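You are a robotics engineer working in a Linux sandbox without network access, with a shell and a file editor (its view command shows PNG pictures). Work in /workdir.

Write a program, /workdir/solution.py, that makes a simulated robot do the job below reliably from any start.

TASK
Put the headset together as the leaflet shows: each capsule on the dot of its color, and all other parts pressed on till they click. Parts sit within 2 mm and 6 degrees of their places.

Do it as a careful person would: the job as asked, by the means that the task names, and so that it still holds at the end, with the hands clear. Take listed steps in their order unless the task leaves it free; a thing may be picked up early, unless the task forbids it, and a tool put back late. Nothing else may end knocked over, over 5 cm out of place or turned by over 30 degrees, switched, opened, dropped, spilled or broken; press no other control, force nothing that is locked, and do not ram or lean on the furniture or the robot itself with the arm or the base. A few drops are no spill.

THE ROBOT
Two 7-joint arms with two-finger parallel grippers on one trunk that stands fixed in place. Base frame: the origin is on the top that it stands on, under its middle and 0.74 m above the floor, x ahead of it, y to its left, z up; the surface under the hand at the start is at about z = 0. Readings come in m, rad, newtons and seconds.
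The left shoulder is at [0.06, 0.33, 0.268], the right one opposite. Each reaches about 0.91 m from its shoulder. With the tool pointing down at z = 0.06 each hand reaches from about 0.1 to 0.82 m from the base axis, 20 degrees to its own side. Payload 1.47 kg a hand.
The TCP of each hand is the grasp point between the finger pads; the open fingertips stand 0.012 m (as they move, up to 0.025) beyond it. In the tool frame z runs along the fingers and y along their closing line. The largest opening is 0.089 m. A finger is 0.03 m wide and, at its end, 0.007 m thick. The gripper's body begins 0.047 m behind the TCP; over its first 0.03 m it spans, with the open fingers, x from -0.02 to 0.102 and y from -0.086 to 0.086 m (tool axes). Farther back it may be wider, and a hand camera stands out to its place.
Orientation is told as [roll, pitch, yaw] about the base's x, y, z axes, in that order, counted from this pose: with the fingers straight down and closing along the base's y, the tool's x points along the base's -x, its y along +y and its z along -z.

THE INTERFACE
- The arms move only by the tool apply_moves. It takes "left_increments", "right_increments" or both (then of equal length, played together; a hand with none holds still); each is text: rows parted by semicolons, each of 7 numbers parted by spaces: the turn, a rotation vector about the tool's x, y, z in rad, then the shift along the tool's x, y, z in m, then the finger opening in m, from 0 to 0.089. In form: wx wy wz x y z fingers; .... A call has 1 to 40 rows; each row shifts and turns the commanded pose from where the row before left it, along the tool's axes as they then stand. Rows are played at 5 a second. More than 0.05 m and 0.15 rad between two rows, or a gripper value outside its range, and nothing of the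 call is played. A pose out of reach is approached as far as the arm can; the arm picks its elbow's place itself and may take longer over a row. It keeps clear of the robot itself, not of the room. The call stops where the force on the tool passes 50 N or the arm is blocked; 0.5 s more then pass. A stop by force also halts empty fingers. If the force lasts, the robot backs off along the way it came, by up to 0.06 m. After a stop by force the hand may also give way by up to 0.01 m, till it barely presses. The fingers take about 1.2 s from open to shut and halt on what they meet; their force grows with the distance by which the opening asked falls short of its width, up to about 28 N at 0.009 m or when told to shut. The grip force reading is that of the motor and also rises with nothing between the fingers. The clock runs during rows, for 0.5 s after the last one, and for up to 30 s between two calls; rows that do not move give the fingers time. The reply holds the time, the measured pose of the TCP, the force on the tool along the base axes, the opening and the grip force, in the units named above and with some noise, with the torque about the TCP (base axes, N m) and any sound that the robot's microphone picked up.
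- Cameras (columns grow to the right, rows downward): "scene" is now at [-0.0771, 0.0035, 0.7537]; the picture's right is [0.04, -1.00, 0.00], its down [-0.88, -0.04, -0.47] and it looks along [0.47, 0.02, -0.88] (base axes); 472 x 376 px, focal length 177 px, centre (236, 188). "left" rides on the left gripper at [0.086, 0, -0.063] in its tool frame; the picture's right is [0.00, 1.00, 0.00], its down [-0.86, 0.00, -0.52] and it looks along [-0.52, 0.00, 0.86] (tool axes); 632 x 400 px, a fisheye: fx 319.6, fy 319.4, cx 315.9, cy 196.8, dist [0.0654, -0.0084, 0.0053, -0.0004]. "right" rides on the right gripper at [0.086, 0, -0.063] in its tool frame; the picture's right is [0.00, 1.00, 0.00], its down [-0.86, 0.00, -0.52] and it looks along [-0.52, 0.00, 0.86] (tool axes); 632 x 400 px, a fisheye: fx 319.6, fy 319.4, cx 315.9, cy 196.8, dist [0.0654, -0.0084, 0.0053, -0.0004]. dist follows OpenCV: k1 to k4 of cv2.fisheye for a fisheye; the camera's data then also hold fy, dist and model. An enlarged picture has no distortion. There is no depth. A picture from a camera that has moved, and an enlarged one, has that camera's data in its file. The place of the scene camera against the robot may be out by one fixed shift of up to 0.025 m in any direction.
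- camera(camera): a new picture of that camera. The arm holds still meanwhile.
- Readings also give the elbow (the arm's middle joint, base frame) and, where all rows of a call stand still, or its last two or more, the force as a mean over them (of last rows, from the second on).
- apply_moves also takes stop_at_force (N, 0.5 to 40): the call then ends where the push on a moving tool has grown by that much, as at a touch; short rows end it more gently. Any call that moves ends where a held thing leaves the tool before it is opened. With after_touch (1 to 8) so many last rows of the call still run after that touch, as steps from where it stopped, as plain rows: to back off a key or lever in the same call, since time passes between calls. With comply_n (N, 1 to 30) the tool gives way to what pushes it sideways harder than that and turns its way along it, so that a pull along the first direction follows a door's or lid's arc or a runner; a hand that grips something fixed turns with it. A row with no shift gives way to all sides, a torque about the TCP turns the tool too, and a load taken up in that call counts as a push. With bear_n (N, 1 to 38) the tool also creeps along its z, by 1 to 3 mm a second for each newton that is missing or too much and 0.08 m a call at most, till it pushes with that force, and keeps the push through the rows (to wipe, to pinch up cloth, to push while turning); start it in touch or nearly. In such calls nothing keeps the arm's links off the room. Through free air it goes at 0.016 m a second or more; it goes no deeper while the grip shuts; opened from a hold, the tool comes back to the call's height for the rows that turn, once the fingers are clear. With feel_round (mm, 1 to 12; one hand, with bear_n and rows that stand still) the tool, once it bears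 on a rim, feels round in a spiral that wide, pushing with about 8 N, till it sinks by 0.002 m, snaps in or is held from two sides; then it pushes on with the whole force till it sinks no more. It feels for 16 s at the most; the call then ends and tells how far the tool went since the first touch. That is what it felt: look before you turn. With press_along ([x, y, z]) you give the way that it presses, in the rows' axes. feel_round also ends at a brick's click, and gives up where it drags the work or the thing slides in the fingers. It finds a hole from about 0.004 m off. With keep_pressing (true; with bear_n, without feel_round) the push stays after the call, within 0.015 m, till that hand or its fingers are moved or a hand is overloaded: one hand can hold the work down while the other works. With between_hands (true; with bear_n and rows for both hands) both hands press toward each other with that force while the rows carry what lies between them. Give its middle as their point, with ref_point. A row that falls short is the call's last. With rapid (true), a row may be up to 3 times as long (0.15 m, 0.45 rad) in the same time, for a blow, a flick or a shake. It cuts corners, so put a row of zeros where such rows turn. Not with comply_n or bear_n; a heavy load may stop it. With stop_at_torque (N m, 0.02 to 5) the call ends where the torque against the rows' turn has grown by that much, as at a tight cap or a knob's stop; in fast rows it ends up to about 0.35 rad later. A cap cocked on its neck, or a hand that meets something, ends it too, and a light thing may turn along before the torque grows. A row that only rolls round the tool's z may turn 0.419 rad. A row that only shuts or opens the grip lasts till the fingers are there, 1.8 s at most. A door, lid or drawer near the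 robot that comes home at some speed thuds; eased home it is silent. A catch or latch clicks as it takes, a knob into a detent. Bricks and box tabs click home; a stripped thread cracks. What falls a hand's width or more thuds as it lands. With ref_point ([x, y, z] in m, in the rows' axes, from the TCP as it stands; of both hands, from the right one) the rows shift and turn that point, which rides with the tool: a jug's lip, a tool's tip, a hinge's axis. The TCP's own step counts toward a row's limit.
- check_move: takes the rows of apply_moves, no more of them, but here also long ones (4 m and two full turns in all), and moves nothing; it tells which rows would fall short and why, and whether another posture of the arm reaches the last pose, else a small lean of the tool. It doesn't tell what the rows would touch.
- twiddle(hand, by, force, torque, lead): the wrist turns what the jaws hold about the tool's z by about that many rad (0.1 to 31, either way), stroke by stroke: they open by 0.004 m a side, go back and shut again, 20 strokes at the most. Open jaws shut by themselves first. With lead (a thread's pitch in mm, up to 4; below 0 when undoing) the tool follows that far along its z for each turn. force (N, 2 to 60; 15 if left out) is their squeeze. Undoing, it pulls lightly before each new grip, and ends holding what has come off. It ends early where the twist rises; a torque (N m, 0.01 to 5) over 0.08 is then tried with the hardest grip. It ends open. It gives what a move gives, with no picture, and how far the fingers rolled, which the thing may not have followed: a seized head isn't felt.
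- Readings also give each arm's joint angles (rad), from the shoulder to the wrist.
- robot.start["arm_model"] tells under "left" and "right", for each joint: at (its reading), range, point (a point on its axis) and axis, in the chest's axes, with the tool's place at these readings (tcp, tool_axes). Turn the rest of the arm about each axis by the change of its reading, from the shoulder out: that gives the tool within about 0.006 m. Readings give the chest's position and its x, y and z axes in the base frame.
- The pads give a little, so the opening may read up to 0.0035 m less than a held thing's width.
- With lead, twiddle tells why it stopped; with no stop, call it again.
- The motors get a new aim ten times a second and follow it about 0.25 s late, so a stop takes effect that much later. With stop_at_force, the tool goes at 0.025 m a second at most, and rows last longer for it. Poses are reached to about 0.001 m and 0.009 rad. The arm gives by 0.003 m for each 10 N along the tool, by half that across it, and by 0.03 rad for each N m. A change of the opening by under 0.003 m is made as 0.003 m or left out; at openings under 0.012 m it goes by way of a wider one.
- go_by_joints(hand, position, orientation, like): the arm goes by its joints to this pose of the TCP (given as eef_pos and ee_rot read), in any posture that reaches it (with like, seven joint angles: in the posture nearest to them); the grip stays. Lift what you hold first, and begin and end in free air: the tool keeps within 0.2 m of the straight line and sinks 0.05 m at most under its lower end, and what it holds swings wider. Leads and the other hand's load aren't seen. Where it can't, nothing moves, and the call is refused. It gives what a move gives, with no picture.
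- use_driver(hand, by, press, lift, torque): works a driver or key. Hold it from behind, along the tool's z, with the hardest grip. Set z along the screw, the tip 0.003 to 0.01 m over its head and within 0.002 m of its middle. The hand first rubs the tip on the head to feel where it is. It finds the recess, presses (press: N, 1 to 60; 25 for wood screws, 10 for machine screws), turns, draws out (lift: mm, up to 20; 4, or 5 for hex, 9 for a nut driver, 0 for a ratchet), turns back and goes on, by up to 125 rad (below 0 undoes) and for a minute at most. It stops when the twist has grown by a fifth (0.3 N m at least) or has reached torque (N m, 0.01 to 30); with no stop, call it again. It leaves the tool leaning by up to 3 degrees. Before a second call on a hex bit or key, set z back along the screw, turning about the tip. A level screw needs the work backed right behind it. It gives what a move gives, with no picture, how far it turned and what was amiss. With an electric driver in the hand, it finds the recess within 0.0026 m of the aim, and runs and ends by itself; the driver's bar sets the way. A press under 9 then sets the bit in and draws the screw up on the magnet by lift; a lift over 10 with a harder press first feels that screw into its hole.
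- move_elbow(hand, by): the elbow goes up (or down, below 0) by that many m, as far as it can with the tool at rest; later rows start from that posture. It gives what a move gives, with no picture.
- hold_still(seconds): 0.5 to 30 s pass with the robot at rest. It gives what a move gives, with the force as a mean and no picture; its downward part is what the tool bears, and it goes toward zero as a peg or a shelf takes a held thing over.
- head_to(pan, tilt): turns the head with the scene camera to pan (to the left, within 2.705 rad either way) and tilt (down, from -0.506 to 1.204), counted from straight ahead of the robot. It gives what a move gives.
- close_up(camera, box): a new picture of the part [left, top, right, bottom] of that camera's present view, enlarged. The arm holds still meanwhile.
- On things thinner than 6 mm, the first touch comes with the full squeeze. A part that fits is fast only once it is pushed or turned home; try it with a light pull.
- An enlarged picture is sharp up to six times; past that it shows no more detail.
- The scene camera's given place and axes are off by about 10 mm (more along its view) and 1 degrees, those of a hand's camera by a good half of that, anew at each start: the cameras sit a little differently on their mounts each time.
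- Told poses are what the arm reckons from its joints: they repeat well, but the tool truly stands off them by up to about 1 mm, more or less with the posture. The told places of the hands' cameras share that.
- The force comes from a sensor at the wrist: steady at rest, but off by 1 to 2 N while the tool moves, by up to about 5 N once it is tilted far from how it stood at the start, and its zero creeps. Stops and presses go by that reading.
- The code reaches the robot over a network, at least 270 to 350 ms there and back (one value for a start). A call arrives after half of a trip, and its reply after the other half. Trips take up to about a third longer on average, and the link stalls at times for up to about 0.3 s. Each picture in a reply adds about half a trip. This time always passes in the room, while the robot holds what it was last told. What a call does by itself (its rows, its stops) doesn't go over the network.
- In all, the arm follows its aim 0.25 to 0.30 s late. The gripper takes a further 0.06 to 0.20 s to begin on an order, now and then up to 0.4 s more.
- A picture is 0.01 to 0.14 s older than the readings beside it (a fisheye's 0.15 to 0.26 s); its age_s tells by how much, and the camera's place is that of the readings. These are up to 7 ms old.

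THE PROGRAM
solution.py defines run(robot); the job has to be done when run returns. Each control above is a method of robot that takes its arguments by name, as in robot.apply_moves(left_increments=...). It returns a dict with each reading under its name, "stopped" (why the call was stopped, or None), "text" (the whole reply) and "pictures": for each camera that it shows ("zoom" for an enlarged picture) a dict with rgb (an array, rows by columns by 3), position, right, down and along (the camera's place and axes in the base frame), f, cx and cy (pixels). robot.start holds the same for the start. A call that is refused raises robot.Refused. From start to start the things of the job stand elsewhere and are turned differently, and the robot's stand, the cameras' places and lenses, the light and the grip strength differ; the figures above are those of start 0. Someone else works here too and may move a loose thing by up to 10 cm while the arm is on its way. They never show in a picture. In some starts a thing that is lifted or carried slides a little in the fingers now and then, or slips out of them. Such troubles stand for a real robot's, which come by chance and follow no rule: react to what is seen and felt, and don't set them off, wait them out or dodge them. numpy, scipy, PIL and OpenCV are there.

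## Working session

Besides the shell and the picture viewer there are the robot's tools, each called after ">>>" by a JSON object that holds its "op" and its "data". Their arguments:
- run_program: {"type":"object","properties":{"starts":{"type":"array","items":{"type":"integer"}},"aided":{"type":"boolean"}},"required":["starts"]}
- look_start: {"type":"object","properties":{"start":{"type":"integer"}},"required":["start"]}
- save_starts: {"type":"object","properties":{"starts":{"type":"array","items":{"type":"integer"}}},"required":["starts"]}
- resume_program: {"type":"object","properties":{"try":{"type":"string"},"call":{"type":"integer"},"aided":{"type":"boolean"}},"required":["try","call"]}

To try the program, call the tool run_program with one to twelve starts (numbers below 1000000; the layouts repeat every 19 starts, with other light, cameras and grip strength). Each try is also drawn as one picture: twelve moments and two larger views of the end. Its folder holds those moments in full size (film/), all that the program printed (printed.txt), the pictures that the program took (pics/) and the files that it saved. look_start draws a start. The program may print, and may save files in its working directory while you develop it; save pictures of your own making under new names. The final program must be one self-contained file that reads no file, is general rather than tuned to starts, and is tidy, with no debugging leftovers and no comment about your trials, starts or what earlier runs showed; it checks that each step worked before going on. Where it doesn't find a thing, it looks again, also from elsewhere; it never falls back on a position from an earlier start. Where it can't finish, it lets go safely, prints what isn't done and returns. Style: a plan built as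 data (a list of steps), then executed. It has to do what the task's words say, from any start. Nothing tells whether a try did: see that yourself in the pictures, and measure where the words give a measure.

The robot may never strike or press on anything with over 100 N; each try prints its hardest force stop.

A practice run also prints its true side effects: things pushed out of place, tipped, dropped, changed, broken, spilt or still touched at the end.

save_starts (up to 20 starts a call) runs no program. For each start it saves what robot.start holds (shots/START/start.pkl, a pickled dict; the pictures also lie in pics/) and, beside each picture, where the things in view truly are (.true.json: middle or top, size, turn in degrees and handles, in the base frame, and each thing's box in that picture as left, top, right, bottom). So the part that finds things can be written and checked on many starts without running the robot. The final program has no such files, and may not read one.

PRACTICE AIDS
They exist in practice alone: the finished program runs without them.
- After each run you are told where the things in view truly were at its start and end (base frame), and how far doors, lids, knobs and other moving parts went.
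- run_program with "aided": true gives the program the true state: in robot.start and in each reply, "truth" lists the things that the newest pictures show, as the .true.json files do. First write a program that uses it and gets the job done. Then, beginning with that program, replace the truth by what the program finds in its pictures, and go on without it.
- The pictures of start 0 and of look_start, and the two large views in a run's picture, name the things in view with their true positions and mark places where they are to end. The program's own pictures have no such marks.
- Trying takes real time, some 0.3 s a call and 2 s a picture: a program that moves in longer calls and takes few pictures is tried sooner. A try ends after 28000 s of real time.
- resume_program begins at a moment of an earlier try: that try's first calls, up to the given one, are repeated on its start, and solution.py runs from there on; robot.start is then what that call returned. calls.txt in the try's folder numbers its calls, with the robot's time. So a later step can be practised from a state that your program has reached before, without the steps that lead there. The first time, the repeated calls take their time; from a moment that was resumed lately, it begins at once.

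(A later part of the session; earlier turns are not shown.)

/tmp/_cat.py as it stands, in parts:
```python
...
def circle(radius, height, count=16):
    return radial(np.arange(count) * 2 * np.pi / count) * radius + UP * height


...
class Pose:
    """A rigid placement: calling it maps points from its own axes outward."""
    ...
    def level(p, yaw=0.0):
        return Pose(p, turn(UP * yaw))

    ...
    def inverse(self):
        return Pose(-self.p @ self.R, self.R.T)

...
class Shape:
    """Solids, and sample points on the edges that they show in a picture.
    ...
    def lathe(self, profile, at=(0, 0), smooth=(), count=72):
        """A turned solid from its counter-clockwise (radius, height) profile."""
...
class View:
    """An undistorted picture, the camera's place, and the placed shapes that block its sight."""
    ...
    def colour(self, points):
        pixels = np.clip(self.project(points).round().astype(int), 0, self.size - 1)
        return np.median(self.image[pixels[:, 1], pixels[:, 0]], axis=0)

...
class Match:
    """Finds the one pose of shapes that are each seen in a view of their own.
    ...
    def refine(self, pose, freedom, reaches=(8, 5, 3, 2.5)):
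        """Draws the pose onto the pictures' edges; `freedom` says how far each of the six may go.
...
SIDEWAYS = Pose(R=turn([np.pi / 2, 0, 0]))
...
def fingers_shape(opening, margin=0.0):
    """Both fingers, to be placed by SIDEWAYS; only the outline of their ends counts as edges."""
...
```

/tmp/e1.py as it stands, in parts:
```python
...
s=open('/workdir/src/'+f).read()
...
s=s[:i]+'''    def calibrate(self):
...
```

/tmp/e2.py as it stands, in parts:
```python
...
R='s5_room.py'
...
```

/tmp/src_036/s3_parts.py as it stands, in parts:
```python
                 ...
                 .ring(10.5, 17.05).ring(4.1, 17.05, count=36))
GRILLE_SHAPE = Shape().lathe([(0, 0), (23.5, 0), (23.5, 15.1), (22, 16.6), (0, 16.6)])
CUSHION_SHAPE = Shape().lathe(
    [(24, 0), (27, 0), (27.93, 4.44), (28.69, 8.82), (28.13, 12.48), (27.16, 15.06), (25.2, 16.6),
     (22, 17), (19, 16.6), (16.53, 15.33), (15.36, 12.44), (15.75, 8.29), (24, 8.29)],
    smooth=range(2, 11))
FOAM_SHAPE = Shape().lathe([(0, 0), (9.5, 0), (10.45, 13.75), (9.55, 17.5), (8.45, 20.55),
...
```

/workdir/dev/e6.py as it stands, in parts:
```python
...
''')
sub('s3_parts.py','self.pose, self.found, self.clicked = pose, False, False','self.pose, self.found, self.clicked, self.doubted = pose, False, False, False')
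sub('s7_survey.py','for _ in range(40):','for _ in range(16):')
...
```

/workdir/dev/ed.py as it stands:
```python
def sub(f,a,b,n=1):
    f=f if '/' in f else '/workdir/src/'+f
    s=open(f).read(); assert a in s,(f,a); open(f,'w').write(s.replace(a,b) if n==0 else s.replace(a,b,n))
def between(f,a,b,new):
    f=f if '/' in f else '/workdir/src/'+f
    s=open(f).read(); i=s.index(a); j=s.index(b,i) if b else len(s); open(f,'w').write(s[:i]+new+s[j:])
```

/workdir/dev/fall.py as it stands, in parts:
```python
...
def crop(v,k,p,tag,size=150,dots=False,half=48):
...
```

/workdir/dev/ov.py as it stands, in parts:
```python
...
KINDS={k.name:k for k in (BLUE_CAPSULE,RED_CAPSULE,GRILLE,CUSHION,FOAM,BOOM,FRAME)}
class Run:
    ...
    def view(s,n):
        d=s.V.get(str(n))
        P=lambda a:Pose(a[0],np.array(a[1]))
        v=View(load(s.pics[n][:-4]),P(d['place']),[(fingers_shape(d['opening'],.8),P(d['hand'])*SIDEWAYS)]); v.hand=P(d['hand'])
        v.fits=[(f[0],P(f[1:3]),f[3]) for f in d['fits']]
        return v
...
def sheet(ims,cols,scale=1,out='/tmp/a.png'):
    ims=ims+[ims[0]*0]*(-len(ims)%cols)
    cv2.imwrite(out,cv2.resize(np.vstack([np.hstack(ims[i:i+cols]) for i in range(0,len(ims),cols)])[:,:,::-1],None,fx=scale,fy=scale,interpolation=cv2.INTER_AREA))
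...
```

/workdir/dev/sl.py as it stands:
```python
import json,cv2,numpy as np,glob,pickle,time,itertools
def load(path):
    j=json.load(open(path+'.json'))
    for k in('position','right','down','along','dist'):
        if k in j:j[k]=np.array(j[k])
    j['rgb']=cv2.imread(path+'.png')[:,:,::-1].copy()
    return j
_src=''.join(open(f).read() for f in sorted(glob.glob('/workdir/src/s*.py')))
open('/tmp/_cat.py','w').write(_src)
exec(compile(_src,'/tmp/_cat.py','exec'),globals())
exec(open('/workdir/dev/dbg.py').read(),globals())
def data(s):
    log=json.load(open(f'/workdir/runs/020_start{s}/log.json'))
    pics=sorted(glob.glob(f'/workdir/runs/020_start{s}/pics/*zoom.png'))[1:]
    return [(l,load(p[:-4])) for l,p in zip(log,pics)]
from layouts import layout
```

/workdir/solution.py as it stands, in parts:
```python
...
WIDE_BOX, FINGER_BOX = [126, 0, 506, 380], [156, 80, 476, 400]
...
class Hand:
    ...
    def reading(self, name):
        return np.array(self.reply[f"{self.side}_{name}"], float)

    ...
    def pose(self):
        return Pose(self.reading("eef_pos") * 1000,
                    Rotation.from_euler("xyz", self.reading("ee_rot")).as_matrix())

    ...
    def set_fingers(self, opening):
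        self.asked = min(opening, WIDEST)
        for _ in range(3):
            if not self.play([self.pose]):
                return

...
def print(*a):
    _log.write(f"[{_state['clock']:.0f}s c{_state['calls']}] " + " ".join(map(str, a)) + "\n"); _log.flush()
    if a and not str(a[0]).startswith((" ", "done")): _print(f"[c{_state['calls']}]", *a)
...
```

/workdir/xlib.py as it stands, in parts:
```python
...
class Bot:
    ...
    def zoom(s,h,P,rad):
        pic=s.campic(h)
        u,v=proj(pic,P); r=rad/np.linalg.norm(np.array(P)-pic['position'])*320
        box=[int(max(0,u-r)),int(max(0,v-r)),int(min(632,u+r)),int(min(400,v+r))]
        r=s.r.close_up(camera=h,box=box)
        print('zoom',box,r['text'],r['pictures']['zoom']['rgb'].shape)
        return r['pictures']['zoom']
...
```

```bash
cd /workdir; sed -n 318,326p runs/036_start39/calls.txt | cut -c1-160; cat dev/x22.py | head -30; grep -n "foam" runs/036_start43/log.txt | tail -12 | cut -c1-120
```

```text
318 597.0 s apply_moves
319 597.4 s close_up
320 599.3 s apply_moves
321 602.7 s apply_moves
322 604.2 s apply_moves
323 605.3 s apply_moves
324 605.6 s close_up
325 608.0 s apply_moves
326 608.9 s check_move
import json
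S='left'
def run(robot):
    h=Hand.__new__(Hand); h.robot,h.side,h.reply,h.asked,h.clicks,h.load=robot,S,robot.start,0,0,None
    p0=Pose.level(h.pose.p,h.pose.yaw); B=np.array([-17,0,-27.]); b0=p0(B); rng=np.random.default_rng(1); out=[]
    for i in range(70):
        d=np.r_[rng.uniform(-1.2,1.2,2),0]; tilt=np.r_[rng.uniform(-.012,.012,2),0]
        g=Pose(p0.p+p0.R@d,p0.R@turn(tilt))
        h.play([h.pose.shifted(UP*(p0.p[2]+3-h.pose.p[2])),g.shifted(UP*3),g.shifted(UP*3),g.shifted(UP*3)])
        pre=(h.pose(B)-b0)@p0.R; at=h.pose
        st=h.play([at.shifted(-UP*1.5*k) for k in range(1,6)],stop_at_force=3)
        post=(h.pose(B)-b0)@p0.R; out.append([*pre,*post,bool(st)])
    json.dump(np.array(out).tolist(),open('hops.json','w'))
10:[29s c13]     found foam q0.83/98 [ 244.8 -405.5   -0. ] y-0.00
15:[39s c17]     kept foam q0.84/98 [ 245.5 -405.4   -0. ] y-0.00
201:[435s c256]  pick foam [ 245.5 -405.4   -0. ] y-0.00
207:[469s c278]     fit foam r12/250 q0.83/98 [ 243.8 -406.4   -0. ] y-0.00 moved 1.9
210:[479s c283]     fit foam r4/250 q0.50/64 [ 243.9 -406.5   -0. ] y-0.00 moved 0.1
211:[482s c284]  place foam onto the pin
222:[508s c299]  press foam onto the pin
226:[514s c305]     fit foam r4/32 q0.73/98 [359.9  78.3  13.8] y-2.86 moved 0.3
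230:[525s c309] done: foam onto the pin
```

```bash
cd /workdir; cat > dev/x25.py <<'EOF'
import json
def run(robot):
    out=[]
    for S in('left','right'):
        if robot.start[S+'_eef_pos'][2]<.06: break
    h=Hand.__new__(Hand); h.robot,h.side,h.reply,h.asked,h.clicks,h.load=robot,S,robot.start,0,0,None
    w=57.4 if h.opening>60 else 20.9
    for ask in ([54.5,51,47,54.5,50,54.5,50,53.5] if w>50 else [19.5,16,19.5,15,19.5]):
        h.set_fingers(ask); h.set_fingers(ask)
        robot.close_up(camera=S,box=WIDE_BOX)
        print(ask,round(h.opening,2),h.reading('gripper_force')); out.append([ask,h.opening,h.pose.p.tolist(),h.pose.R.tolist()])
    json.dump(out,open('sq.json','w'))
EOF
cat src/s*.py dev/x25.py > solution.py; sed -n 279,283p runs/036_start43/calls.txt
```

```text
279 471.4 s apply_moves
280 476.2 s apply_moves
281 477.7 s apply_moves
282 478.9 s apply_moves
283 479.2 s close_up
```

>>> {"op": "resume_program", "data": {"try": "036_start39", "call": 321}}

```text
start 39: the program ran to its end; ended at 638 s after 29 calls; force stops 0; side effects: hs cushion left is still touched; picture: runs/037_start39/film.png
truly, at the start (base frame, m): headset frame middle [0.277, 0.321, 0.009], turned -36.0 degrees; blue speaker capsule middle [0.139, 0.021, 0.009], turned -130.0 degrees; red speaker capsule middle [0.542, 0.321, 0.009], turned 3.0 degrees; speaker grille middle [0.486, 0.367, 0.008], turned 60.0 degrees; ear cushion middle [0.345, 0.619, 0.008], turned 86.0 degrees; speaker grille middle [0.403, 0.089, 0.008], turned 59.0 degrees; ear cushion middle [0.267, -0.056, 0.008], turned -79.0 degrees; microphone boom middle [0.584, 0.413, 0.012], turned -40.0 degrees; headset leaflet middle [0.513, -0.059, 0.133], turned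 -138.0 degrees
truly, at the end (base frame, m): headset frame middle [0.33, 0.258, 0.009], turned -2.0 degrees; red speaker capsule middle [0.387, 0.191, 0.014], turned -58.0 degrees; speaker grille middle [0.387, 0.191, 0.018], turned -2.0 degrees; ear cushion middle [0.348, 0.621, 0.009], turned 90.0 degrees; speaker grille middle [0.287, 0.195, 0.018], turned 73.0 degrees; ear cushion middle [0.287, 0.195, 0.027], turned -65.0 degrees; microphone boom middle [0.584, 0.413, 0.012], turned -40.0 degrees; foam windscreen middle [0.038, 0.229, 0.012], turned -171.0 degrees; headset leaflet middle [0.513, -0.059, 0.133], turned -138.0 degrees
54.5 54.7 1.2
51 51.7 0.3
47 48.4 6.2
54.5 54.7 0.7
50 51.1 5.4
54.5 55.3 0.4
50 51.1 3.9
53.5 54.4 0.9
```

>>> {"op": "resume_program", "data": {"try": "036_start43", "call": 280}}

```text
start 43: the program ran to its end; ended at 492 s after 15 calls; force stops 0; side effects: hs windscreen is still touched; picture: runs/038_start43/film.png
truly, at the start (base frame, m): headset frame middle [0.377, -0.092, 0.009], turned -164.0 degrees; blue speaker capsule middle [0.273, 0.065, 0.009], turned 5.0 degrees; red speaker capsule middle [0.295, 0.163, 0.009], turned -159.0 degrees; speaker grille middle [0.375, 0.145, 0.008], turned 18.0 degrees; ear cushion middle [0.201, -0.154, 0.008], turned -104.0 degrees; speaker grille middle [0.28, -0.256, 0.008], turned -97.0 degrees; ear cushion middle [0.337, -0.341, 0.008], turned -171.0 degrees; microphone boom middle [0.171, 0.188, 0.012], turned 136.0 degrees; foam windscreen middle [0.244, -0.407, 0.012], turned -49.0 degrees; headset leaflet middle [0.644, -0.024, 0.133], turned -94.0 degrees
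truly, at the end (base frame, m): headset frame middle [0.383, -0.088, 0.009], turned -164.0 degrees; blue speaker capsule middle [0.406, -0.015, 0.014], turned 6.0 degrees; red speaker capsule middle [0.309, -0.042, 0.014], turned 172.0 degrees; speaker grille middle [0.406, -0.015, 0.018], turned 3.0 degrees; ear cushion middle [0.406, -0.015, 0.027], turned -118.0 degrees; speaker grille middle [0.309, -0.042, 0.018], turned -36.0 degrees; ear cushion middle [0.309, -0.042, 0.027], turned -124.0 degrees; microphone boom middle [0.396, 0.049, 0.015], turned -164.0 degrees; foam windscreen middle [0.244, -0.407, 0.012], turned -49.0 degrees
19.5 19.2 0.2
16 17.0 2.0
19.5 20.1 0.3
15 16.4 2.5
19.5 19.2 0.5
```

```bash
cd /workdir/dev; cat > /tmp/e2.py <<'EOF'
from ed import *
sub('s3_parts.py','GRILLE_SHAPE = Shape().lathe([(0, 0), (23.5, 0), (23.5, 15.1), (22, 16.6), (0, 16.6)])',
 '''GRILLE_SHAPE = Shape().lathe([(0, 13.6), (20.1, 13.6), (20.1, 0.9), (21, 0), (23.5, 0), (23.5, 15.1),
                              (22, 16.6), (0, 16.6)])''')
sub('s3_parts.py','''    [(24, 0), (27, 0), (27.93, 4.44), (28.69, 8.82), (28.13, 12.48), (27.16, 15.06), (25.2, 16.6),
     (22, 17), (19, 16.6), (16.53, 15.33), (15.36, 12.44), (15.75, 8.29), (24, 8.29)],
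    smooth=range(2, 11))''','''    [(25.1, 0), (26, 0), (27.55, 0.95), (27.95, 4.2), (28.7, 8.8), (28.15, 12.5), (27.15, 15.05),
     (25.2, 16.6), (22, 17), (19, 16.6), (16.55, 15.35), (16, 13.4), (16.15, 8.3), (25.1, 8.3)],
    smooth=range(1, 12))''')
EOF
PYTHONPATH=. python3 /tmp/e2.py; cd ..; cat > /tmp/q4.py <<'EOF'
import sys; sys.path.insert(0,'/workdir/dev')
from fall import *
np.set_printoptions(precision=2,suppress=True)
class Sq:
    def __init__(s,sh,sc): s.sh,s.sc=sh,np.array(sc)
    def seen_from(s,eye,most=2000):
        p,t=s.sh.seen_from(eye/s.sc,most); return p*s.sc,t*s.sc
ims=[]
for run,old,n,kind in(('037_start39','036_start39',43,'cushion'),('038_start43','036_start43',37,'foam')):
    R=Run(old)
    if kind=='foam': n=[int(k) for k,d in R.V.items() if any(f[0]=='foam' and abs(f[1][2])<1 for f in d['fits'])][-1]
    v0=R.view(n); cam=v0.hand.inverse()*v0.place; p0=v0.fits[-1][1]; K=KINDS[kind]
    pics=sorted(glob.glob(f'/workdir/runs/{run}/pics/*zoom.png'),key=lambda f:int(f.split('/')[-1].split('_')[0]))
    S=json.load(open(f'/workdir/runs/{run}/sq.json'))
    for (ask,op,p,Rm),pic in zip(S,pics[-len(S):]):
        H=Pose(p,np.array(Rm)); v=View(load(pic[:-4]),H*cam,[(fingers_shape(op,.8),H*SIDEWAYS)]); g=Pose.level(p0.p,H.yaw); res=[]
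        for sy in np.arange(.72,1.02,.01):
            for sx in np.arange(.99,1.12,.01):
                f=Match((v,Sq(K.shape,[sx,sy,1]))).refine(g,[2,2,0,0,0,0],(8,4,2.5)) if abs(sy-op/K.holds[0].width)<.09 else None
                if f: res.append((f.quality,sx,sy,f.pose))
        q,sx,sy,P=max(res,key=lambda r:r[0]); q0=Match((v,K.shape)).refine(g,[2,2,0,0,0,0]).quality
        print(kind,ask,round(op,1),f'op/w {op/K.holds[0].width:.3f} q0 {q0:.2f} q {q:.2f} sx {sx:.2f} sy {sy:.2f}',H.inverse()(P.p))
        ims.append(crop(v,kind,P,f'{ask}',260,False,40))
sheet(ims,6)
EOF
python3 /tmp/q4.py
```

```text
cushion 54.5 54.7 op/w 0.953 q0 0.46 q 0.55 sx 1.00 sy 0.98 [  0.17  -0.05 -26.6 ]
cushion 51 51.7 op/w 0.901 q0 0.41 q 0.55 sx 1.00 sy 0.96 [ -1.    -0.04 -26.7 ]
cushion 47 48.4 op/w 0.843 q0 0.21 q 0.52 sx 1.00 sy 0.87 [ -1.13   0.   -27.2 ]
cushion 54.5 54.7 op/w 0.953 q0 0.49 q 0.54 sx 1.00 sy 0.98 [ -1.07   0.01 -27.2 ]
cushion 50 51.1 op/w 0.890 q0 0.33 q 0.56 sx 1.00 sy 0.92 [ -0.88   0.04 -28.4 ]
cushion 54.5 55.3 op/w 0.963 q0 0.53 q 0.53 sx 1.00 sy 1.00 [ -0.79   0.01 -27.4 ]
cushion 50 51.1 op/w 0.890 q0 0.19 q 0.54 sx 1.00 sy 0.92 [ -1.83   0.12 -27.6 ]
cushion 53.5 54.4 op/w 0.948 q0 0.45 q 0.56 sx 1.00 sy 0.97 [ -1.94   0.05 -27.7 ]
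foam 19.5 19.2 op/w 0.919 q0 0.50 q 0.69 sx 0.99 sy 0.94 [ -0.37  -0.01 -29.4 ]
foam 16 17.0 op/w 0.813 q0 0.47 q 0.67 sx 0.99 sy 0.83 [ -0.36   0.   -29.4 ]
foam 19.5 20.1 op/w 0.962 q0 0.62 q 0.69 sx 0.99 sy 0.98 [ -0.35   0.02 -29.4 ]
foam 15 16.4 op/w 0.785 q0 0.42 q 0.70 sx 0.99 sy 0.80 [ -0.45   0.03 -29.4 ]
foam 19.5 19.2 op/w 0.919 q0 0.48 q 0.66 sx 0.99 sy 0.94 [ -0.35  -0.   -29.4 ]
```

View /tmp/a.png

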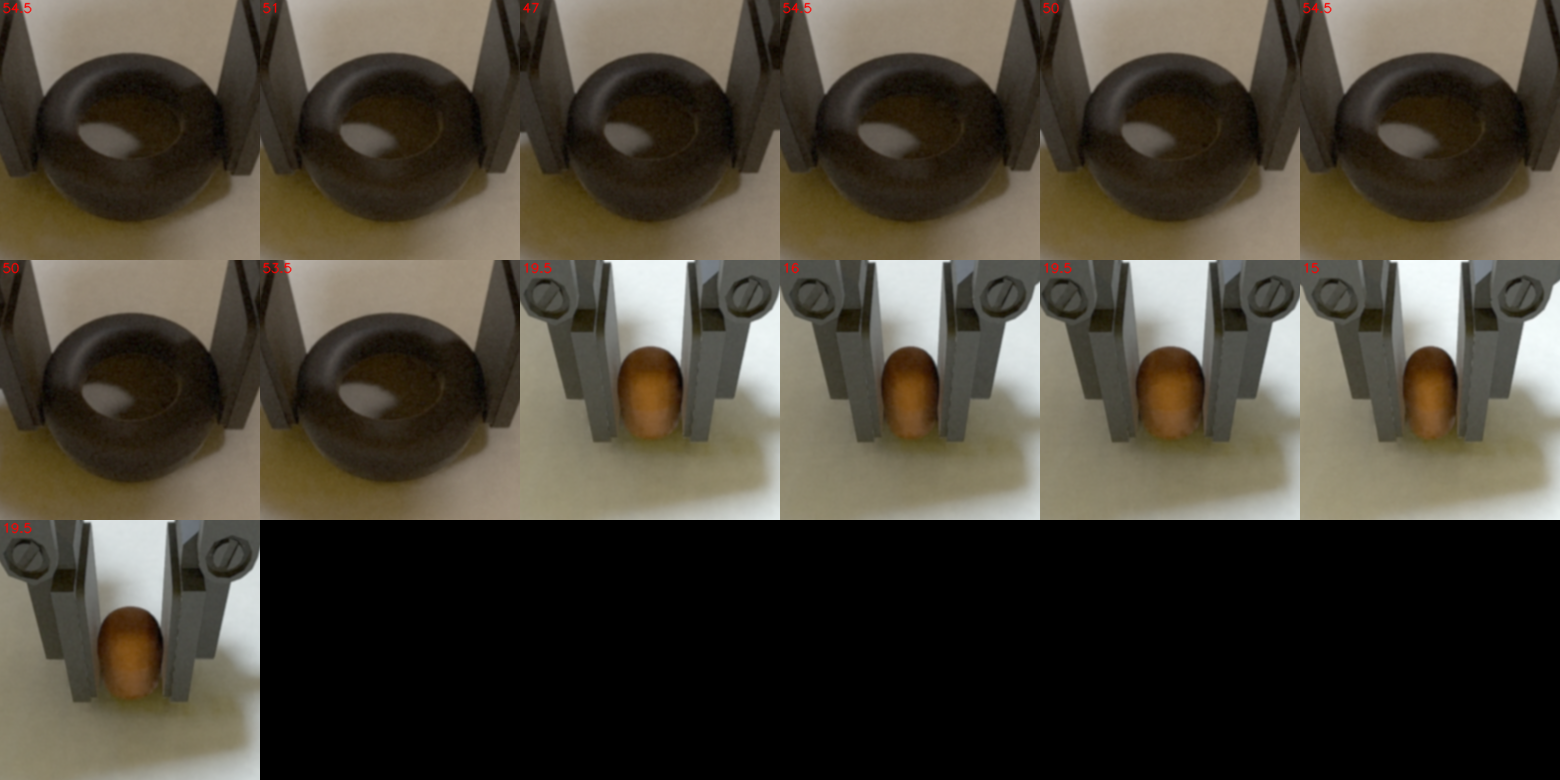

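```bash
cd /workdir; cat > /tmp/q5.py <<'EOF'
import sys; sys.path.insert(0,'/workdir/dev')
from fall import *
import os
np.set_printoptions(precision=2,suppress=True)
S={}
for run in sorted(os.listdir('/workdir/runs')):
    if run[:3] not in('030','036'): continue
    r=Run(run)
    for n,d in r.V.items():
        F=[f for f in d['fits'] if f[0] in KINDS and KINDS[f[0]].colour and f[3]>.55 and abs(f[1][2])<1]
        if not F or int(n)>=len(r.pics): continue
        p=load(r.pics[int(n)][:-4]); v=View.__new__(View); v.place=Pose(d['place'][0],np.array(d['place'][1])); v.f,v.centre=p['f'],np.array([p['cx'],p['cy']]); v.image=cv2.GaussianBlur(p['rgb'].astype('f4'),(0,0),1); v.size=np.array(v.image.shape[1::-1])
        px=v.image[::8,::8].reshape(-1,3); pale=px[(px.min(1)>.6*px.max(1))]; pale=pale[pale.sum(1)>=np.percentile(pale.sum(1),50)]; tab=np.median(pale,0)
        far=d['hand'][0][2]>200
        for k,pp,R,q in F:
            P=Pose(pp,np.array(R)); c=v.colour(P(KINDS[k].patch))/tab; t=v.colour(circle(45,0)+P.p)/tab
            S.setdefault((k,far),[]).append([c.max(),c.min()/c.max(),(c[1]-c[2])/(c[0]-c[2]+1e-3),(c[2]-c[0])/c.max()]); S.setdefault(('table',far),[]).append([t.max(),t.min()/t.max(),(t[1]-t[2])/(t[0]-t[2]+1e-3),(t[2]-t[0])/t.max()])
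print('max, min/max, hue, blueness: 0,3,50,97,100 percentiles')
for k in sorted(S): print(k,len(S[k]),*np.percentile(S[k],[0,3,50,97,100],axis=0).T)
EOF
python3 /tmp/q5.py
```

```text
max, min/max, hue, blueness: 0,3,50,97,100 percentiles
('blue capsule', False) 63 [0.07 0.08 0.2  0.69 1.77] [0.37 0.4  0.6  0.92 0.95] [-0.66  0.23  0.62  1.21  1.37] [-0.21 -0.12  0.4   0.6   0.63]
('blue capsule', True) 60 [0.21 0.33 0.86 1.   1.04] [0.4  0.42 0.53 0.67 0.69] [0.6  0.65 0.71 0.76 0.8 ] [0.31 0.33 0.47 0.58 0.6 ]
('cushion', False) 64 [0.08 0.08 0.13 0.26 1.08] [0.35 0.42 0.73 0.96 0.98] [0.13 0.35 0.54 0.74 9.28] [-0.65 -0.58 -0.27 -0.02  0.2 ]
('cushion', True) 120 [0.09 0.13 0.27 0.39 0.4 ] [0.41 0.71 0.94 0.98 0.99] [-16.35  -2.33   0.8    2.23  89.19] [-0.59 -0.29  0.04  0.11  0.18]
('foam', False) 45 [0.28 0.29 0.41 0.55 0.59] [0.02 0.02 0.08 0.11 0.14] [0.37 0.38 0.4  0.41 0.41] [-0.98 -0.98 -0.92 -0.89 -0.86]
('foam', True) 95 [0.38 0.46 0.9  0.97 1.01] [0.05 0.07 0.22 0.24 0.25] [0.37 0.38 0.4  0.41 0.41] [-0.95 -0.93 -0.78 -0.76 -0.75]
('grille', False) 96 [0.21 0.24 0.35 0.52 0.64] [0.44 0.53 0.67 0.84 0.88] [0.46 0.54 0.62 0.71 0.75] [-0.56 -0.47 -0.33 -0.16 -0.12]
('grille', True) 100 [0.42 0.45 0.91 1.03 1.09] [0.64 0.78 0.92 0.96 0.97] [0.32 0.54 0.63 0.75 0.81] [-0.36 -0.22  0.07  0.13  0.14]
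('red capsule', False) 52 [0.15 0.2  0.43 0.57 0.69] [0.06 0.08 0.22 0.51 0.53] [0.02 0.06 0.12 0.22 0.26] [-0.94 -0.92 -0.78 -0.49 -0.47]
('red capsule', True) 71 [0.45 0.5  0.86 0.98 1.  ] [0.19 0.27 0.5  0.68 0.71] [-0.1  -0.09  0.01  0.18  0.2 ] [-0.81 -0.73 -0.49 -0.3  -0.26]
('table', False) 320 [0.34 0.38 0.59 0.77 1.  ] [0.43 0.56 0.75 0.95 0.99] [0.37 0.51 0.6  0.7  1.39] [-0.57 -0.44 -0.25 -0.05  0.02]
('table', True) 446 [0.44 0.6  1.   1.13 1.22] [0.59 0.74 0.98 1.   1.  ] [-17.76  -0.58   0.57   2.5   43.83] [-0.41 -0.26  0.    0.05  0.12]
```

```bash
cd /workdir; awk '/pick blue/{f=1} f' runs/036_start48/log.txt | head -64 | grep -v -E "picture|sink 5 N -> False at -?0" | cut -c1-235 | sed -e 's/right hand would fall short//; s/(1 is at the shoulder)//'; grep -B12 "boom onto the peg: no hand" runs/036_start48/log.txt | cut -c1-235| sed -e 's/hand would fall short//; s/(1 is at the shoulder)//'
```

```text
[80s c37]  pick blue capsule [  -7.3 -247.3   -0. ] y0.00
[88s c40]   approach right cost 2.6 [ -11.2 -243.4   29.9] y-0.79 t0.52 twist 0.1 reach 246
[90s c42]     fit blue capsule r12/250 q0.80/285 [  -8.8 -250.2   -0. ] y0.00 moved 3.3
[95s c44] setback at blue capsule onto the blue dot: the right hand does not reach down there
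[98s c47]    NOT THERE right [ -13.3 -245.9   71.1] y-0.78 t0.52 for [ -13.2 -245.9   90. ] y-0.78 t0.52 F[-0.2  0.2  0.1] j[ 2.  -0.6  0.4  3.   0.2  1.2 -0.2] ["right hand out of reach, approached as far as the arm can: row 1 (row 1:
[100s c48]  shift blue capsule from [  -8.8 -250.2   -0. ] y0.00
[100s c48]  pick blue capsule [  -8.8 -250.2   -0. ] y0.00
[100s c49]    cannot follow right [ -14.4 -250.2   29.9] y-0.00 t0.52 5 : row 5, 6, 7 (row 5: the arm would meet the robot's body; short by 0.013 m and 0.14 rad; no clear posture reaches the last pose from he
[100s c50]    cannot follow right [ -14.4 -250.2   29.9] y-0.00 t0.52 5 : row 5, 6, 7 (row 5: the arm would meet the robot's body; short by 0.013 m and 0.087 rad; no clear posture reaches the last pose from h
[100s c51]    cannot follow right [ -14.4 -250.2   29.9] y-0.00 t0.52 5 : row 5, 6, 7 (row 5: the arm would meet the robot's body; short by 0.013 m and 0.052 rad; no clear posture reaches the last pose from h
[105s c54]   approach right cost 5.1 [ -11.6 -245.4   29.9] y-1.05 t0.52 twist -0.2 reach 244
[106s c56]     fit blue capsule r12/250 q0.78/284 [  -8.8 -250.    -0. ] y0.00 moved 0.2
[114s c61]     fit blue capsule r4/250 q0.72/240 [  -9.  -250.3   -0. ] y0.00 moved 0.4
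[117s c62]  put down blue capsule near [ 271.2 -210.2    0. ] y0.00
[117s c62]    no path right [ -10.7 -246.3   75.3] y-1.05 t0.52 -> [ 275.7 -208.9   75. ] y-2.88 t0.52
[117s c62]    no path right [ -10.7 -246.3   75.3] y-1.05 t0.52 -> [ 273.5 -206.1   75. ] y-2.09 t0.52
[117s c62]    no path right [ -10.7 -246.3   75.3] y-1.05 t0.52 -> [ 274.5 -213.5   75. ] y2.36 t0.52
[122s c66]    NOT THERE right [   3.1 -144.5   75.1] y-1.11 for [  58.7 -135.    75.3] y-1.15 F[-0.2  0.1  0.1] j[ 1.6 -0.9  0.4  3.2  0.4  0.9 -0.4] ["right hand out of reach, approached as far as the arm can: row 1 (row 1: the arm wo
[122s c66] setback at blue capsule onto the blue dot: the right hand did not get through
[122s c66]  put down blue capsule near [  -1.8 -134.8   46.7] y-0.07 t0.52
[122s c66]    no path right [   3.1 -144.5   75.1] y-1.11 -> [  41.7 -171.7   75. ] y-2.42 t0.52
[122s c66]    no path right [   3.1 -144.5   75.1] y-1.11 -> [  -6.3 -133.3   75. ] y-0.33 t0.52
[122s c66]    no path right [   3.1 -144.5   75.1] y-1.11 -> [  -6.1 -136.9   75. ] y0.46 t0.52
[122s c66]    no path right [   3.1 -144.5   75.1] y-1.11 -> [   2.4 -172.7   75. ] y-2.68 t0.52
[122s c66]    no path right [   3.1 -144.5   75.1] y-1.11 -> [  82.6 -136.3   75. ] y2.82 t0.52
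[122s c66] setback at blue capsule onto the blue dot: no hand gets there
[122s c66]  put down blue capsule near [  -1.8 -134.8   46.7] y-0.07 t0.52
[122s c67]    cannot follow right [  -2.8 -170.2   30. ] y-1.37 t0.52 5 : row 4, 6 (row 4: the arm would meet the robot's body; short by 0.002 m and 0.052 rad; no clear posture reaches the last pose from here
[122s c68]    cannot follow right [  -2.8 -170.2   30. ] y-1.37 t0.52 5 : row 4, 6 (row 4: the arm would meet the robot's body; short by 0.002 m and 0.052 rad; no clear posture reaches the last pose from here
[122s c69]    cannot follow right [121.7 -51.7  30. ] y-2.42 t0.52 6 : row 2, 3 (row 2: the arm would meet the robot's body; short by 0.033 m and 0.436 rad; another posture of the arm reaches the last pose)
[122s c70]    cannot follow right [121.7 -51.7  30. ] y-2.42 t0.52 6 : row 2, 3 (row 2: the arm would meet the robot's body; short by 0.033 m and 0.332 rad; another posture of the arm reaches the last pose)
[122s c70]    no path right [   3.1 -144.5   75.1] y-1.11 -> [  80.8 -130.9   75. ] y-2.16 t0.52
[122s c71]    cannot follow right [122.4 -92.7  30. ] y-2.68 t0.52 6 : row 2, 3 (row 2: the arm would meet the robot's body; short by 0.036 m and 0.349 rad; another posture of the arm reaches the last pose)
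[122s c72]    cannot follow right [122.4 -92.7  30. ] y-2.68 t0.52 6 : row 2, 3, 4, 5 (row 2: the arm would meet the robot's body; short by 0.018 m and 0.279 rad; another posture of the arm reaches the last p
[122s c73]    cannot follow right [ 113.7 -173.3   30. ] y-0.33 t0.52 6 : row 2, 3 (row 2: the arm would meet the robot's body; short by 0.041 m and 0.244 rad; another posture of the arm reaches the last pose
[122s c73] setback at blue capsule onto the blue dot: no hand gets there
[122s c73]  put down blue capsule near [  -1.8 -134.8   46.7] y-0.07 t0.52
[134s c76]   approach right cost 11.6 [ 162.1 -177.4   30. ] y2.55 t0.52 twist -1.6 reach 228
[139s c77]    sink 4 N -> True at 1.1 [ 162.3 -177.5   30.1] clicks 0 F[-0.1  0.   0.7]
[143s c79]  pick blue capsule [ 158.2 -174.8    0. ] y-2.68
[160s c91]    cannot follow left [ 158.2 -174.8   35.1] y1.77 4 left hand would fall short: row 6, 7, 8 (row 6: the arm would meet the other arm; short by 0.109 m and 0.0 rad; another posture of the arm reaches the last pose)
[160s c92]    cannot follow left [ 158.2 -174.8   35.1] y1.77 7 left hand would fall short: row 8, 9, 10 (row 8: the arm would meet the other arm; short by 0.109 m and 0.0 rad; another posture of the arm reaches the last pose)
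[160s c93]    cannot follow left [ 158.2 -174.8   35.1] y1.77 7 left hand would fall short: row 8, 9, 10 (row 8: the arm would meet the other arm; short by 0.109 m and 0.0 rad; another posture of the arm reaches the last pose)
[160s c94]    cannot follow left [ 158.2 -174.8   35.1] y0.72 4 left hand would fall short: row 7, 8, 9 (row 7: the arm would meet the other arm; short by 0.09 m and 0.0 rad; another posture of the arm reaches the last pose)
[160s c95]    cannot follow left [ 158.2 -174.8   35.1] y0.72 7 left hand would fall short: row 10, 11, 12 (row 10: the arm would meet the other arm; short by 0.09 m and 0.0 rad; another posture of the arm reaches the last pose)
[160s c96]    cannot follow left [ 158.2 -174.8   35.1] y0.72 7 left hand would fall short: row 9, 10, 11 (row 9: the arm would meet the other arm; short by 0.09 m and 0.0 rad; another posture of the arm reaches the last pose)
[160s c97]    cannot follow left [ 158.2 -174.8   35.1] y-2.68 7 left hand would fall short: row 8, 9, 10 (row 8: the arm would meet the other arm; short by 0.034 m and 0.0 rad; another posture of the arm reaches the last pose)
[160s c98]    cannot follow left [ 158.2 -174.8   35.1] y-2.68 7 left hand would fall short: row 9, 10, 11 (row 9: the arm would meet the other arm; short by 0.034 m and 0.0 rad; another posture of the arm reaches the last pose)
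[160s c99]    cannot follow left [ 158.2 -174.8   35.1] y-2.68 7 left hand would fall short: row 8, 9, 10 (row 8: the arm would meet the other arm; short by 0.034 m and 0.0 rad; another posture of the arm reaches the last pose)
[160s c100]    cannot follow left [ 158.2 -174.8   35.1] y2.29 4 left hand would fall short: row 5, 6, 7, 8 (row 5: the arm would meet the other arm; short by 0.006 m and 0.017 rad; another posture of the arm reaches the last pose)
[160s c101]    cannot follow left [ 158.2 -174.8   35.1] y2.29 7 left hand would fall short: row 7, 8, 9, 10 (row 7: the arm would meet the other arm; short by 0.007 m and 0.0 rad; another posture of the arm reaches the last pose)
[160s c102]    cannot follow left [ 158.2 -174.8   35.1] y2.29 7 left hand would fall short: row 7, 8, 9, 10 (row 7: the arm would meet the other arm; short by 0.006 m and 0.0 rad; another posture of the arm reaches the last pose)
[160s c103]    cannot follow left [ 158.2 -174.8   35.1] y-0.85 4 left hand would fall short: row 10, 11, 12, 13 (row 10: the arm would meet the other arm; short by 0.006 m and 0.035 rad; another posture of the arm reaches the last pos
[160s c104]    cannot follow left [ 158.2 -174.8   35.1] y-0.85 7 left hand would fall short: row 10, 11, 12, 13 (row 10: the arm would meet the other arm; short by 0.007 m and 0.035 rad; another posture of the arm reaches the last pos
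[160s c105]    cannot follow left [ 158.2 -174.8   35.1] y-0.85 7 left hand would fall short: row 11, 12, 13, 14 (row 11: the arm would meet the other arm; short by 0.006 m and 0.07 rad; another posture of the arm reaches the last pose
[160s c105] setback at blue capsule onto the blue dot: no hand gets there
[160s c105]  shift blue capsule from [ 158.2 -174.8    0. ] y-2.68
[160s c105]  pick blue capsule [ 158.2 -174.8    0. ] y-2.68
[176s c108]   approach left cost 2.5 [ 163.6 -173.7   29.9] y-2.95 t0.52 twist 1.6 reach 532
[562s c346]    cannot follow right [-11.2 177.9  30.2] y2.67 t0.52 11 right : row 12, 13, 14, 15, 16 (row 12: the arm would meet the other arm; short by 0.008 m and 0.052 rad; another posture of the arm reaches the
[562s c347]    cannot follow right [-11.2 177.9  30.2] y2.67 t0.52 11 right : row 11, 12, 13, 14 (row 11: the arm would meet the other arm; short by 0.044 m and 0.087 rad; another posture of the arm reaches the las
[562s c348]    cannot follow right [-11.2 177.9  30.2] y2.67 t0.52 11 right : row 13, 14, 15, 16 (row 13: the arm would meet the other arm; short by 0.056 m and 0.349 rad; another posture of the arm reaches the las
[562s c349]    cannot follow right [-11.2 177.9  30.2] y2.67 t0.52 11 right : row 12, 13, 14, 15, 16 (row 12: the arm would meet the other arm; short by 0.008 m and 0.052 rad; another posture of the arm reaches the
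[562s c350]    cannot follow right [-11.2 177.9  30.2] y2.67 t0.52 11 right : row 11, 12, 13, 14 (row 11: the arm would meet the other arm; short by 0.044 m and 0.087 rad; another posture of the arm reaches the las
[562s c351]    cannot follow right [-11.2 177.9  30.2] y2.67 t0.52 11 right : row 13, 14, 15, 16 (row 13: the arm would meet the other arm; short by 0.056 m and 0.349 rad; another posture of the arm reaches the las
[562s c352]    cannot follow right [-11.2 177.9  30.2] y2.67 t0.52 11 right : row 12, 13, 14, 15, 16 (row 12: the arm would meet the other arm; short by 0.008 m and 0.052 rad; another posture of the arm reaches the
[562s c353]    cannot follow right [-11.2 177.9  30.2] y2.67 t0.52 11 right : row 11, 12, 13, 14 (row 11: the arm would meet the other arm; short by 0.044 m and 0.087 rad; another posture of the arm reaches the las
[562s c354]    cannot follow right [-11.2 177.9  30.2] y2.67 t0.52 11 right : row 13, 14, 15, 16 (row 13: the arm would meet the other arm; short by 0.056 m and 0.349 rad; another posture of the arm reaches the las
[562s c355]    cannot follow right [-11.2 177.9  30.2] y2.67 t0.52 11 right : row 12, 13, 14, 15, 16 (row 12: the arm would meet the other arm; short by 0.008 m and 0.052 rad; another posture of the arm reaches the
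[562s c356]    cannot follow right [-11.2 177.9  30.2] y2.67 t0.52 11 right : row 11, 12, 13, 14 (row 11: the arm would meet the other arm; short by 0.044 m and 0.087 rad; another posture of the arm reaches the las
[562s c357]    cannot follow right [-11.2 177.9  30.2] y2.67 t0.52 11 right : row 13, 14, 15, 16 (row 13: the arm would meet the other arm; short by 0.056 m and 0.349 rad; another posture of the arm reaches the las
[562s c357] setback at boom onto the peg: no hand gets there
```

```bash
cd /workdir; grep -h "NOT THERE" runs/03[06]*/log.txt runs/025*/log.txt | sed -e 's/F\[[^]]*\]//; s/approached as far as the arm can//' | cut -c1-260; cat > /tmp/q6.py <<'EOF'
import pickle,numpy as np
from scipy.spatial.transform import Rotation as R
np.set_printoptions(precision=3,suppress=True)
s=pickle.load(open('/workdir/shots/0/start.pkl','rb')); m=s['arm_model']['right']
for k in m: print(k,np.array(m[k]))
EOF
python3 /tmp/q6.py
```

```text
[98s c47]    NOT THERE right [ -13.3 -245.9   71.1] y-0.78 t0.52 for [ -13.2 -245.9   90. ] y-0.78 t0.52  j[ 2.  -0.6  0.4  3.   0.2  1.2 -0.2] ["right hand out of reach, : row 1 (row 1: the arm would meet the robot's body; short by 0.009 m and 0.0 rad)"]
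[122s c66]    NOT THERE right [   3.1 -144.5   75.1] y-1.11 for [  58.7 -135.    75.3] y-1.15  j[ 1.6 -0.9  0.4  3.2  0.4  0.9 -0.4] ["right hand out of reach, : row 1 (row 1: the arm would meet the robot's body; short by 0.019 m and 0.017 rad)"]
at [ 1.455 -0.353 -0.916  2.181 -0.299  1.197 -2.46 ]
range [[-3.054  3.054]
 [-2.025  2.059]
 [-3.054  3.054]
 [-0.052  3.159]
 [-3.054  3.054]
 [-1.658  3.107]
 [-3.054  3.054]]
point [[ 0.06  -0.33   0.   ]
 [ 0.06  -0.33   0.   ]
 [ 0.048 -0.431  0.275]
 [ 0.093 -0.406  0.286]
 [ 0.376 -0.205  0.23 ]
 [ 0.376 -0.205  0.23 ]
 [ 0.435 -0.158  0.133]]
axis [[ 0.     0.     1.   ]
 [-0.993  0.116  0.   ]
 [-0.04  -0.344  0.938]
 [-0.518  0.81   0.275]
 [ 0.723  0.587 -0.365]
 [-0.63   0.776 -0.   ]
 [ 0.     0.    -1.   ]]
slides [False False False False False False False]
tcp [ 0.435 -0.158 -0.017]
tool_axes [[-1.  0. -0.]
 [ 0.  1.  0.]
 [ 0.  0. -1.]]
```

```bash
cd /workdir; cat >> /tmp/q6.py <<'EOF'
P=np.array(m['point']); A=np.array(m['axis'])
for j in (2.2,2.6,2.8,2.9,3.0,3.1,3.159):
    w=P[3]+R.from_rotvec(A[3]*(j-m['at'][3])).apply(P[4]-P[3]); print(j,np.linalg.norm(w-P[0]))
EOF
python3 /tmp/q6.py | tail -7; cat dev/fake.py | head -70
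```

```text
2.2 0.4054798886566941
2.6 0.2981216619008512
2.8 0.2403104960944591
2.9 0.21076568119164463
3.0 0.18102219762267407
3.1 0.15134779863395348
3.159 0.13404273480642095
"""Planning-only dry run: exact kinematics, vision replaced by truth."""
import sys, os
from c5 import *
import sl
G=sl.__dict__
rooms=pickle.load(open('/workdir/dev/rooms.pkl','rb'))
WALLS={}
for n in range(19):
    p=pickle.load(open(f'/workdir/shots/{n}/start.pkl','rb'))['pictures']['scene']
    if str(n) in sys.argv: R_=Room.__new__(Room); R_.leaflet=Pose(*rooms[n][:2]); WALLS[n]=find_walls(View(p,told_place(p)),R_.leaflet_gap)
class Fake:
    class Refused(Exception): pass
    def __init__(s,n):
        s.start=pickle.load(open(f'/workdir/shots/{n}/start.pkl','rb')); s.state=dict(s.start); s.rows=0; s.calls=0
    def check_move(s,**k):
        t=list(k.values())[0].split(';'); assert len(t)<=40,len(t)
        return {'text':'every row is in reach'}
    def apply_moves(s,**k):
        key=[x for x in k if 'incr' in x][0]; side=key.split('_')[0]; st=s.state=dict(s.state); s.calls+=1
        P=Pose(np.array(st[side+'_eef_pos']),Rotation.from_euler('xyz',st[side+'_ee_rot']).as_matrix())
        for row in k[key].split(';'):
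            v=np.array(row.split(),float); s.rows+=1
            assert np.linalg.norm(v[:3])<.15 and np.linalg.norm(v[3:6])<.05
            P=P*Pose(TOOL_AXES@v[3:6],turn(TOOL_AXES@v[:3]))
        st[side+'_eef_pos']=P.p; st[side+'_ee_rot']=Rotation.from_matrix(P.R).as_euler('xyz'); st[side+'_width']=v[6]
        h=[h for h in JOB.bench.hands if h.side==side][0]
        if v[6]*1000<WID[0] and 'grip' in WID: st[side+'_width']=WID[0]/1000
        j=list(st[side+'_joint angles']); j[6]=h.twist(Pose(P.p*1000,P.R))*h.wrist_sense; st[side+'_joint angles']=j
        st['stopped']=None; st['heard']='snap' if k.get('stop_at_force',0)>8 else None
        return st
WID=[0]
def go(n,verbose=False):
    global JOB
    T=truth(n); log=[]
    Hand.calibrate=lambda h:None
    G['find_leaflet']=lambda *a:Pose(*rooms[n][:2])
    class V:
        def __init__(s,h): s.place=h.pose*h.camera; s.blockers=[]
    Hand.look=lambda h,box=0:V(h)
    Thing.measure=lambda t,v,g,*a,**k:Fit(g,0.8,100); G['find_walls']=lambda *a:WALLS[n]
    Thing.has_its_colour=Frame.has_its_colour=lambda *a:True
    Job.held_pose=lambda j,h,v:h.load_pose; Job.seen_height=lambda j,h:h.load_pose.p[2]
    left=[(k,p) for k,p in T if 'leaf' not in k]; tiles_=[0]
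    def study(s,v):
        tiles_[0]+=1
        s.bench.frame.seats.update({'blue dot':CUPS[0],'red dot':CUPS[1]})
        c=s.shown(v.place)
        for t in s.bench.loose():
            for k,p in list(left):
                if not t.found and all(w in k for w in t.kind.name.split()) and c[np.linalg.norm(s.spots-p.p,axis=1).argmin()]>0.3:
                    t.pose,t.found=p,True; left.remove((k,p))
    Survey.study=study
    def wrapf(cls,name,b=None,a=None):
        f=ORIG.setdefault((cls,name),getattr(cls,name))
        def g(*x,**k):
            if b:b(*x,**k)
            r=f(*x,**k)
            if a:a(r,*x,**k)
            return r
        g.__name__=name; setattr(cls,name,g)
    def init(r,j,*a):
        global JOB; JOB=j
    wrapf(Job,'__init__',a=init)
    wrapf(Job,'shift',b=lambda j,t,c=0:log.append(f'SHIFT {t.kind.name}'),a=lambda r,j,t,c=0:log.append(f'->{t.pose.p[:2].round()}'))
    def ap(r,*a,**k):
        WID[:]=[r.grip.hold.width,'grip']; log.append(f'{r.hand.side[0]}{r.cost:.1f}'+('*' if r.grip.lean else ''))
    wrapf(Bench,'approach',a=ap)
    wrapf(Bench,'paths',a=lambda r,b,h,g:r or log.append(f'[nopath {h.side[0]} {h.pose.p.round()} {g.p.round()}]' if 'V' in os.environ and sum('nopath' in x for x in log)<3 else 'x'))
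    wrapf(Job,'fetch',b=lambda j,s:log.append('|'))
    G['print']=lambda *a:None if a[0]=='done:' else log.append('\n   '+' '.join(map(str,a))+'\n')
```

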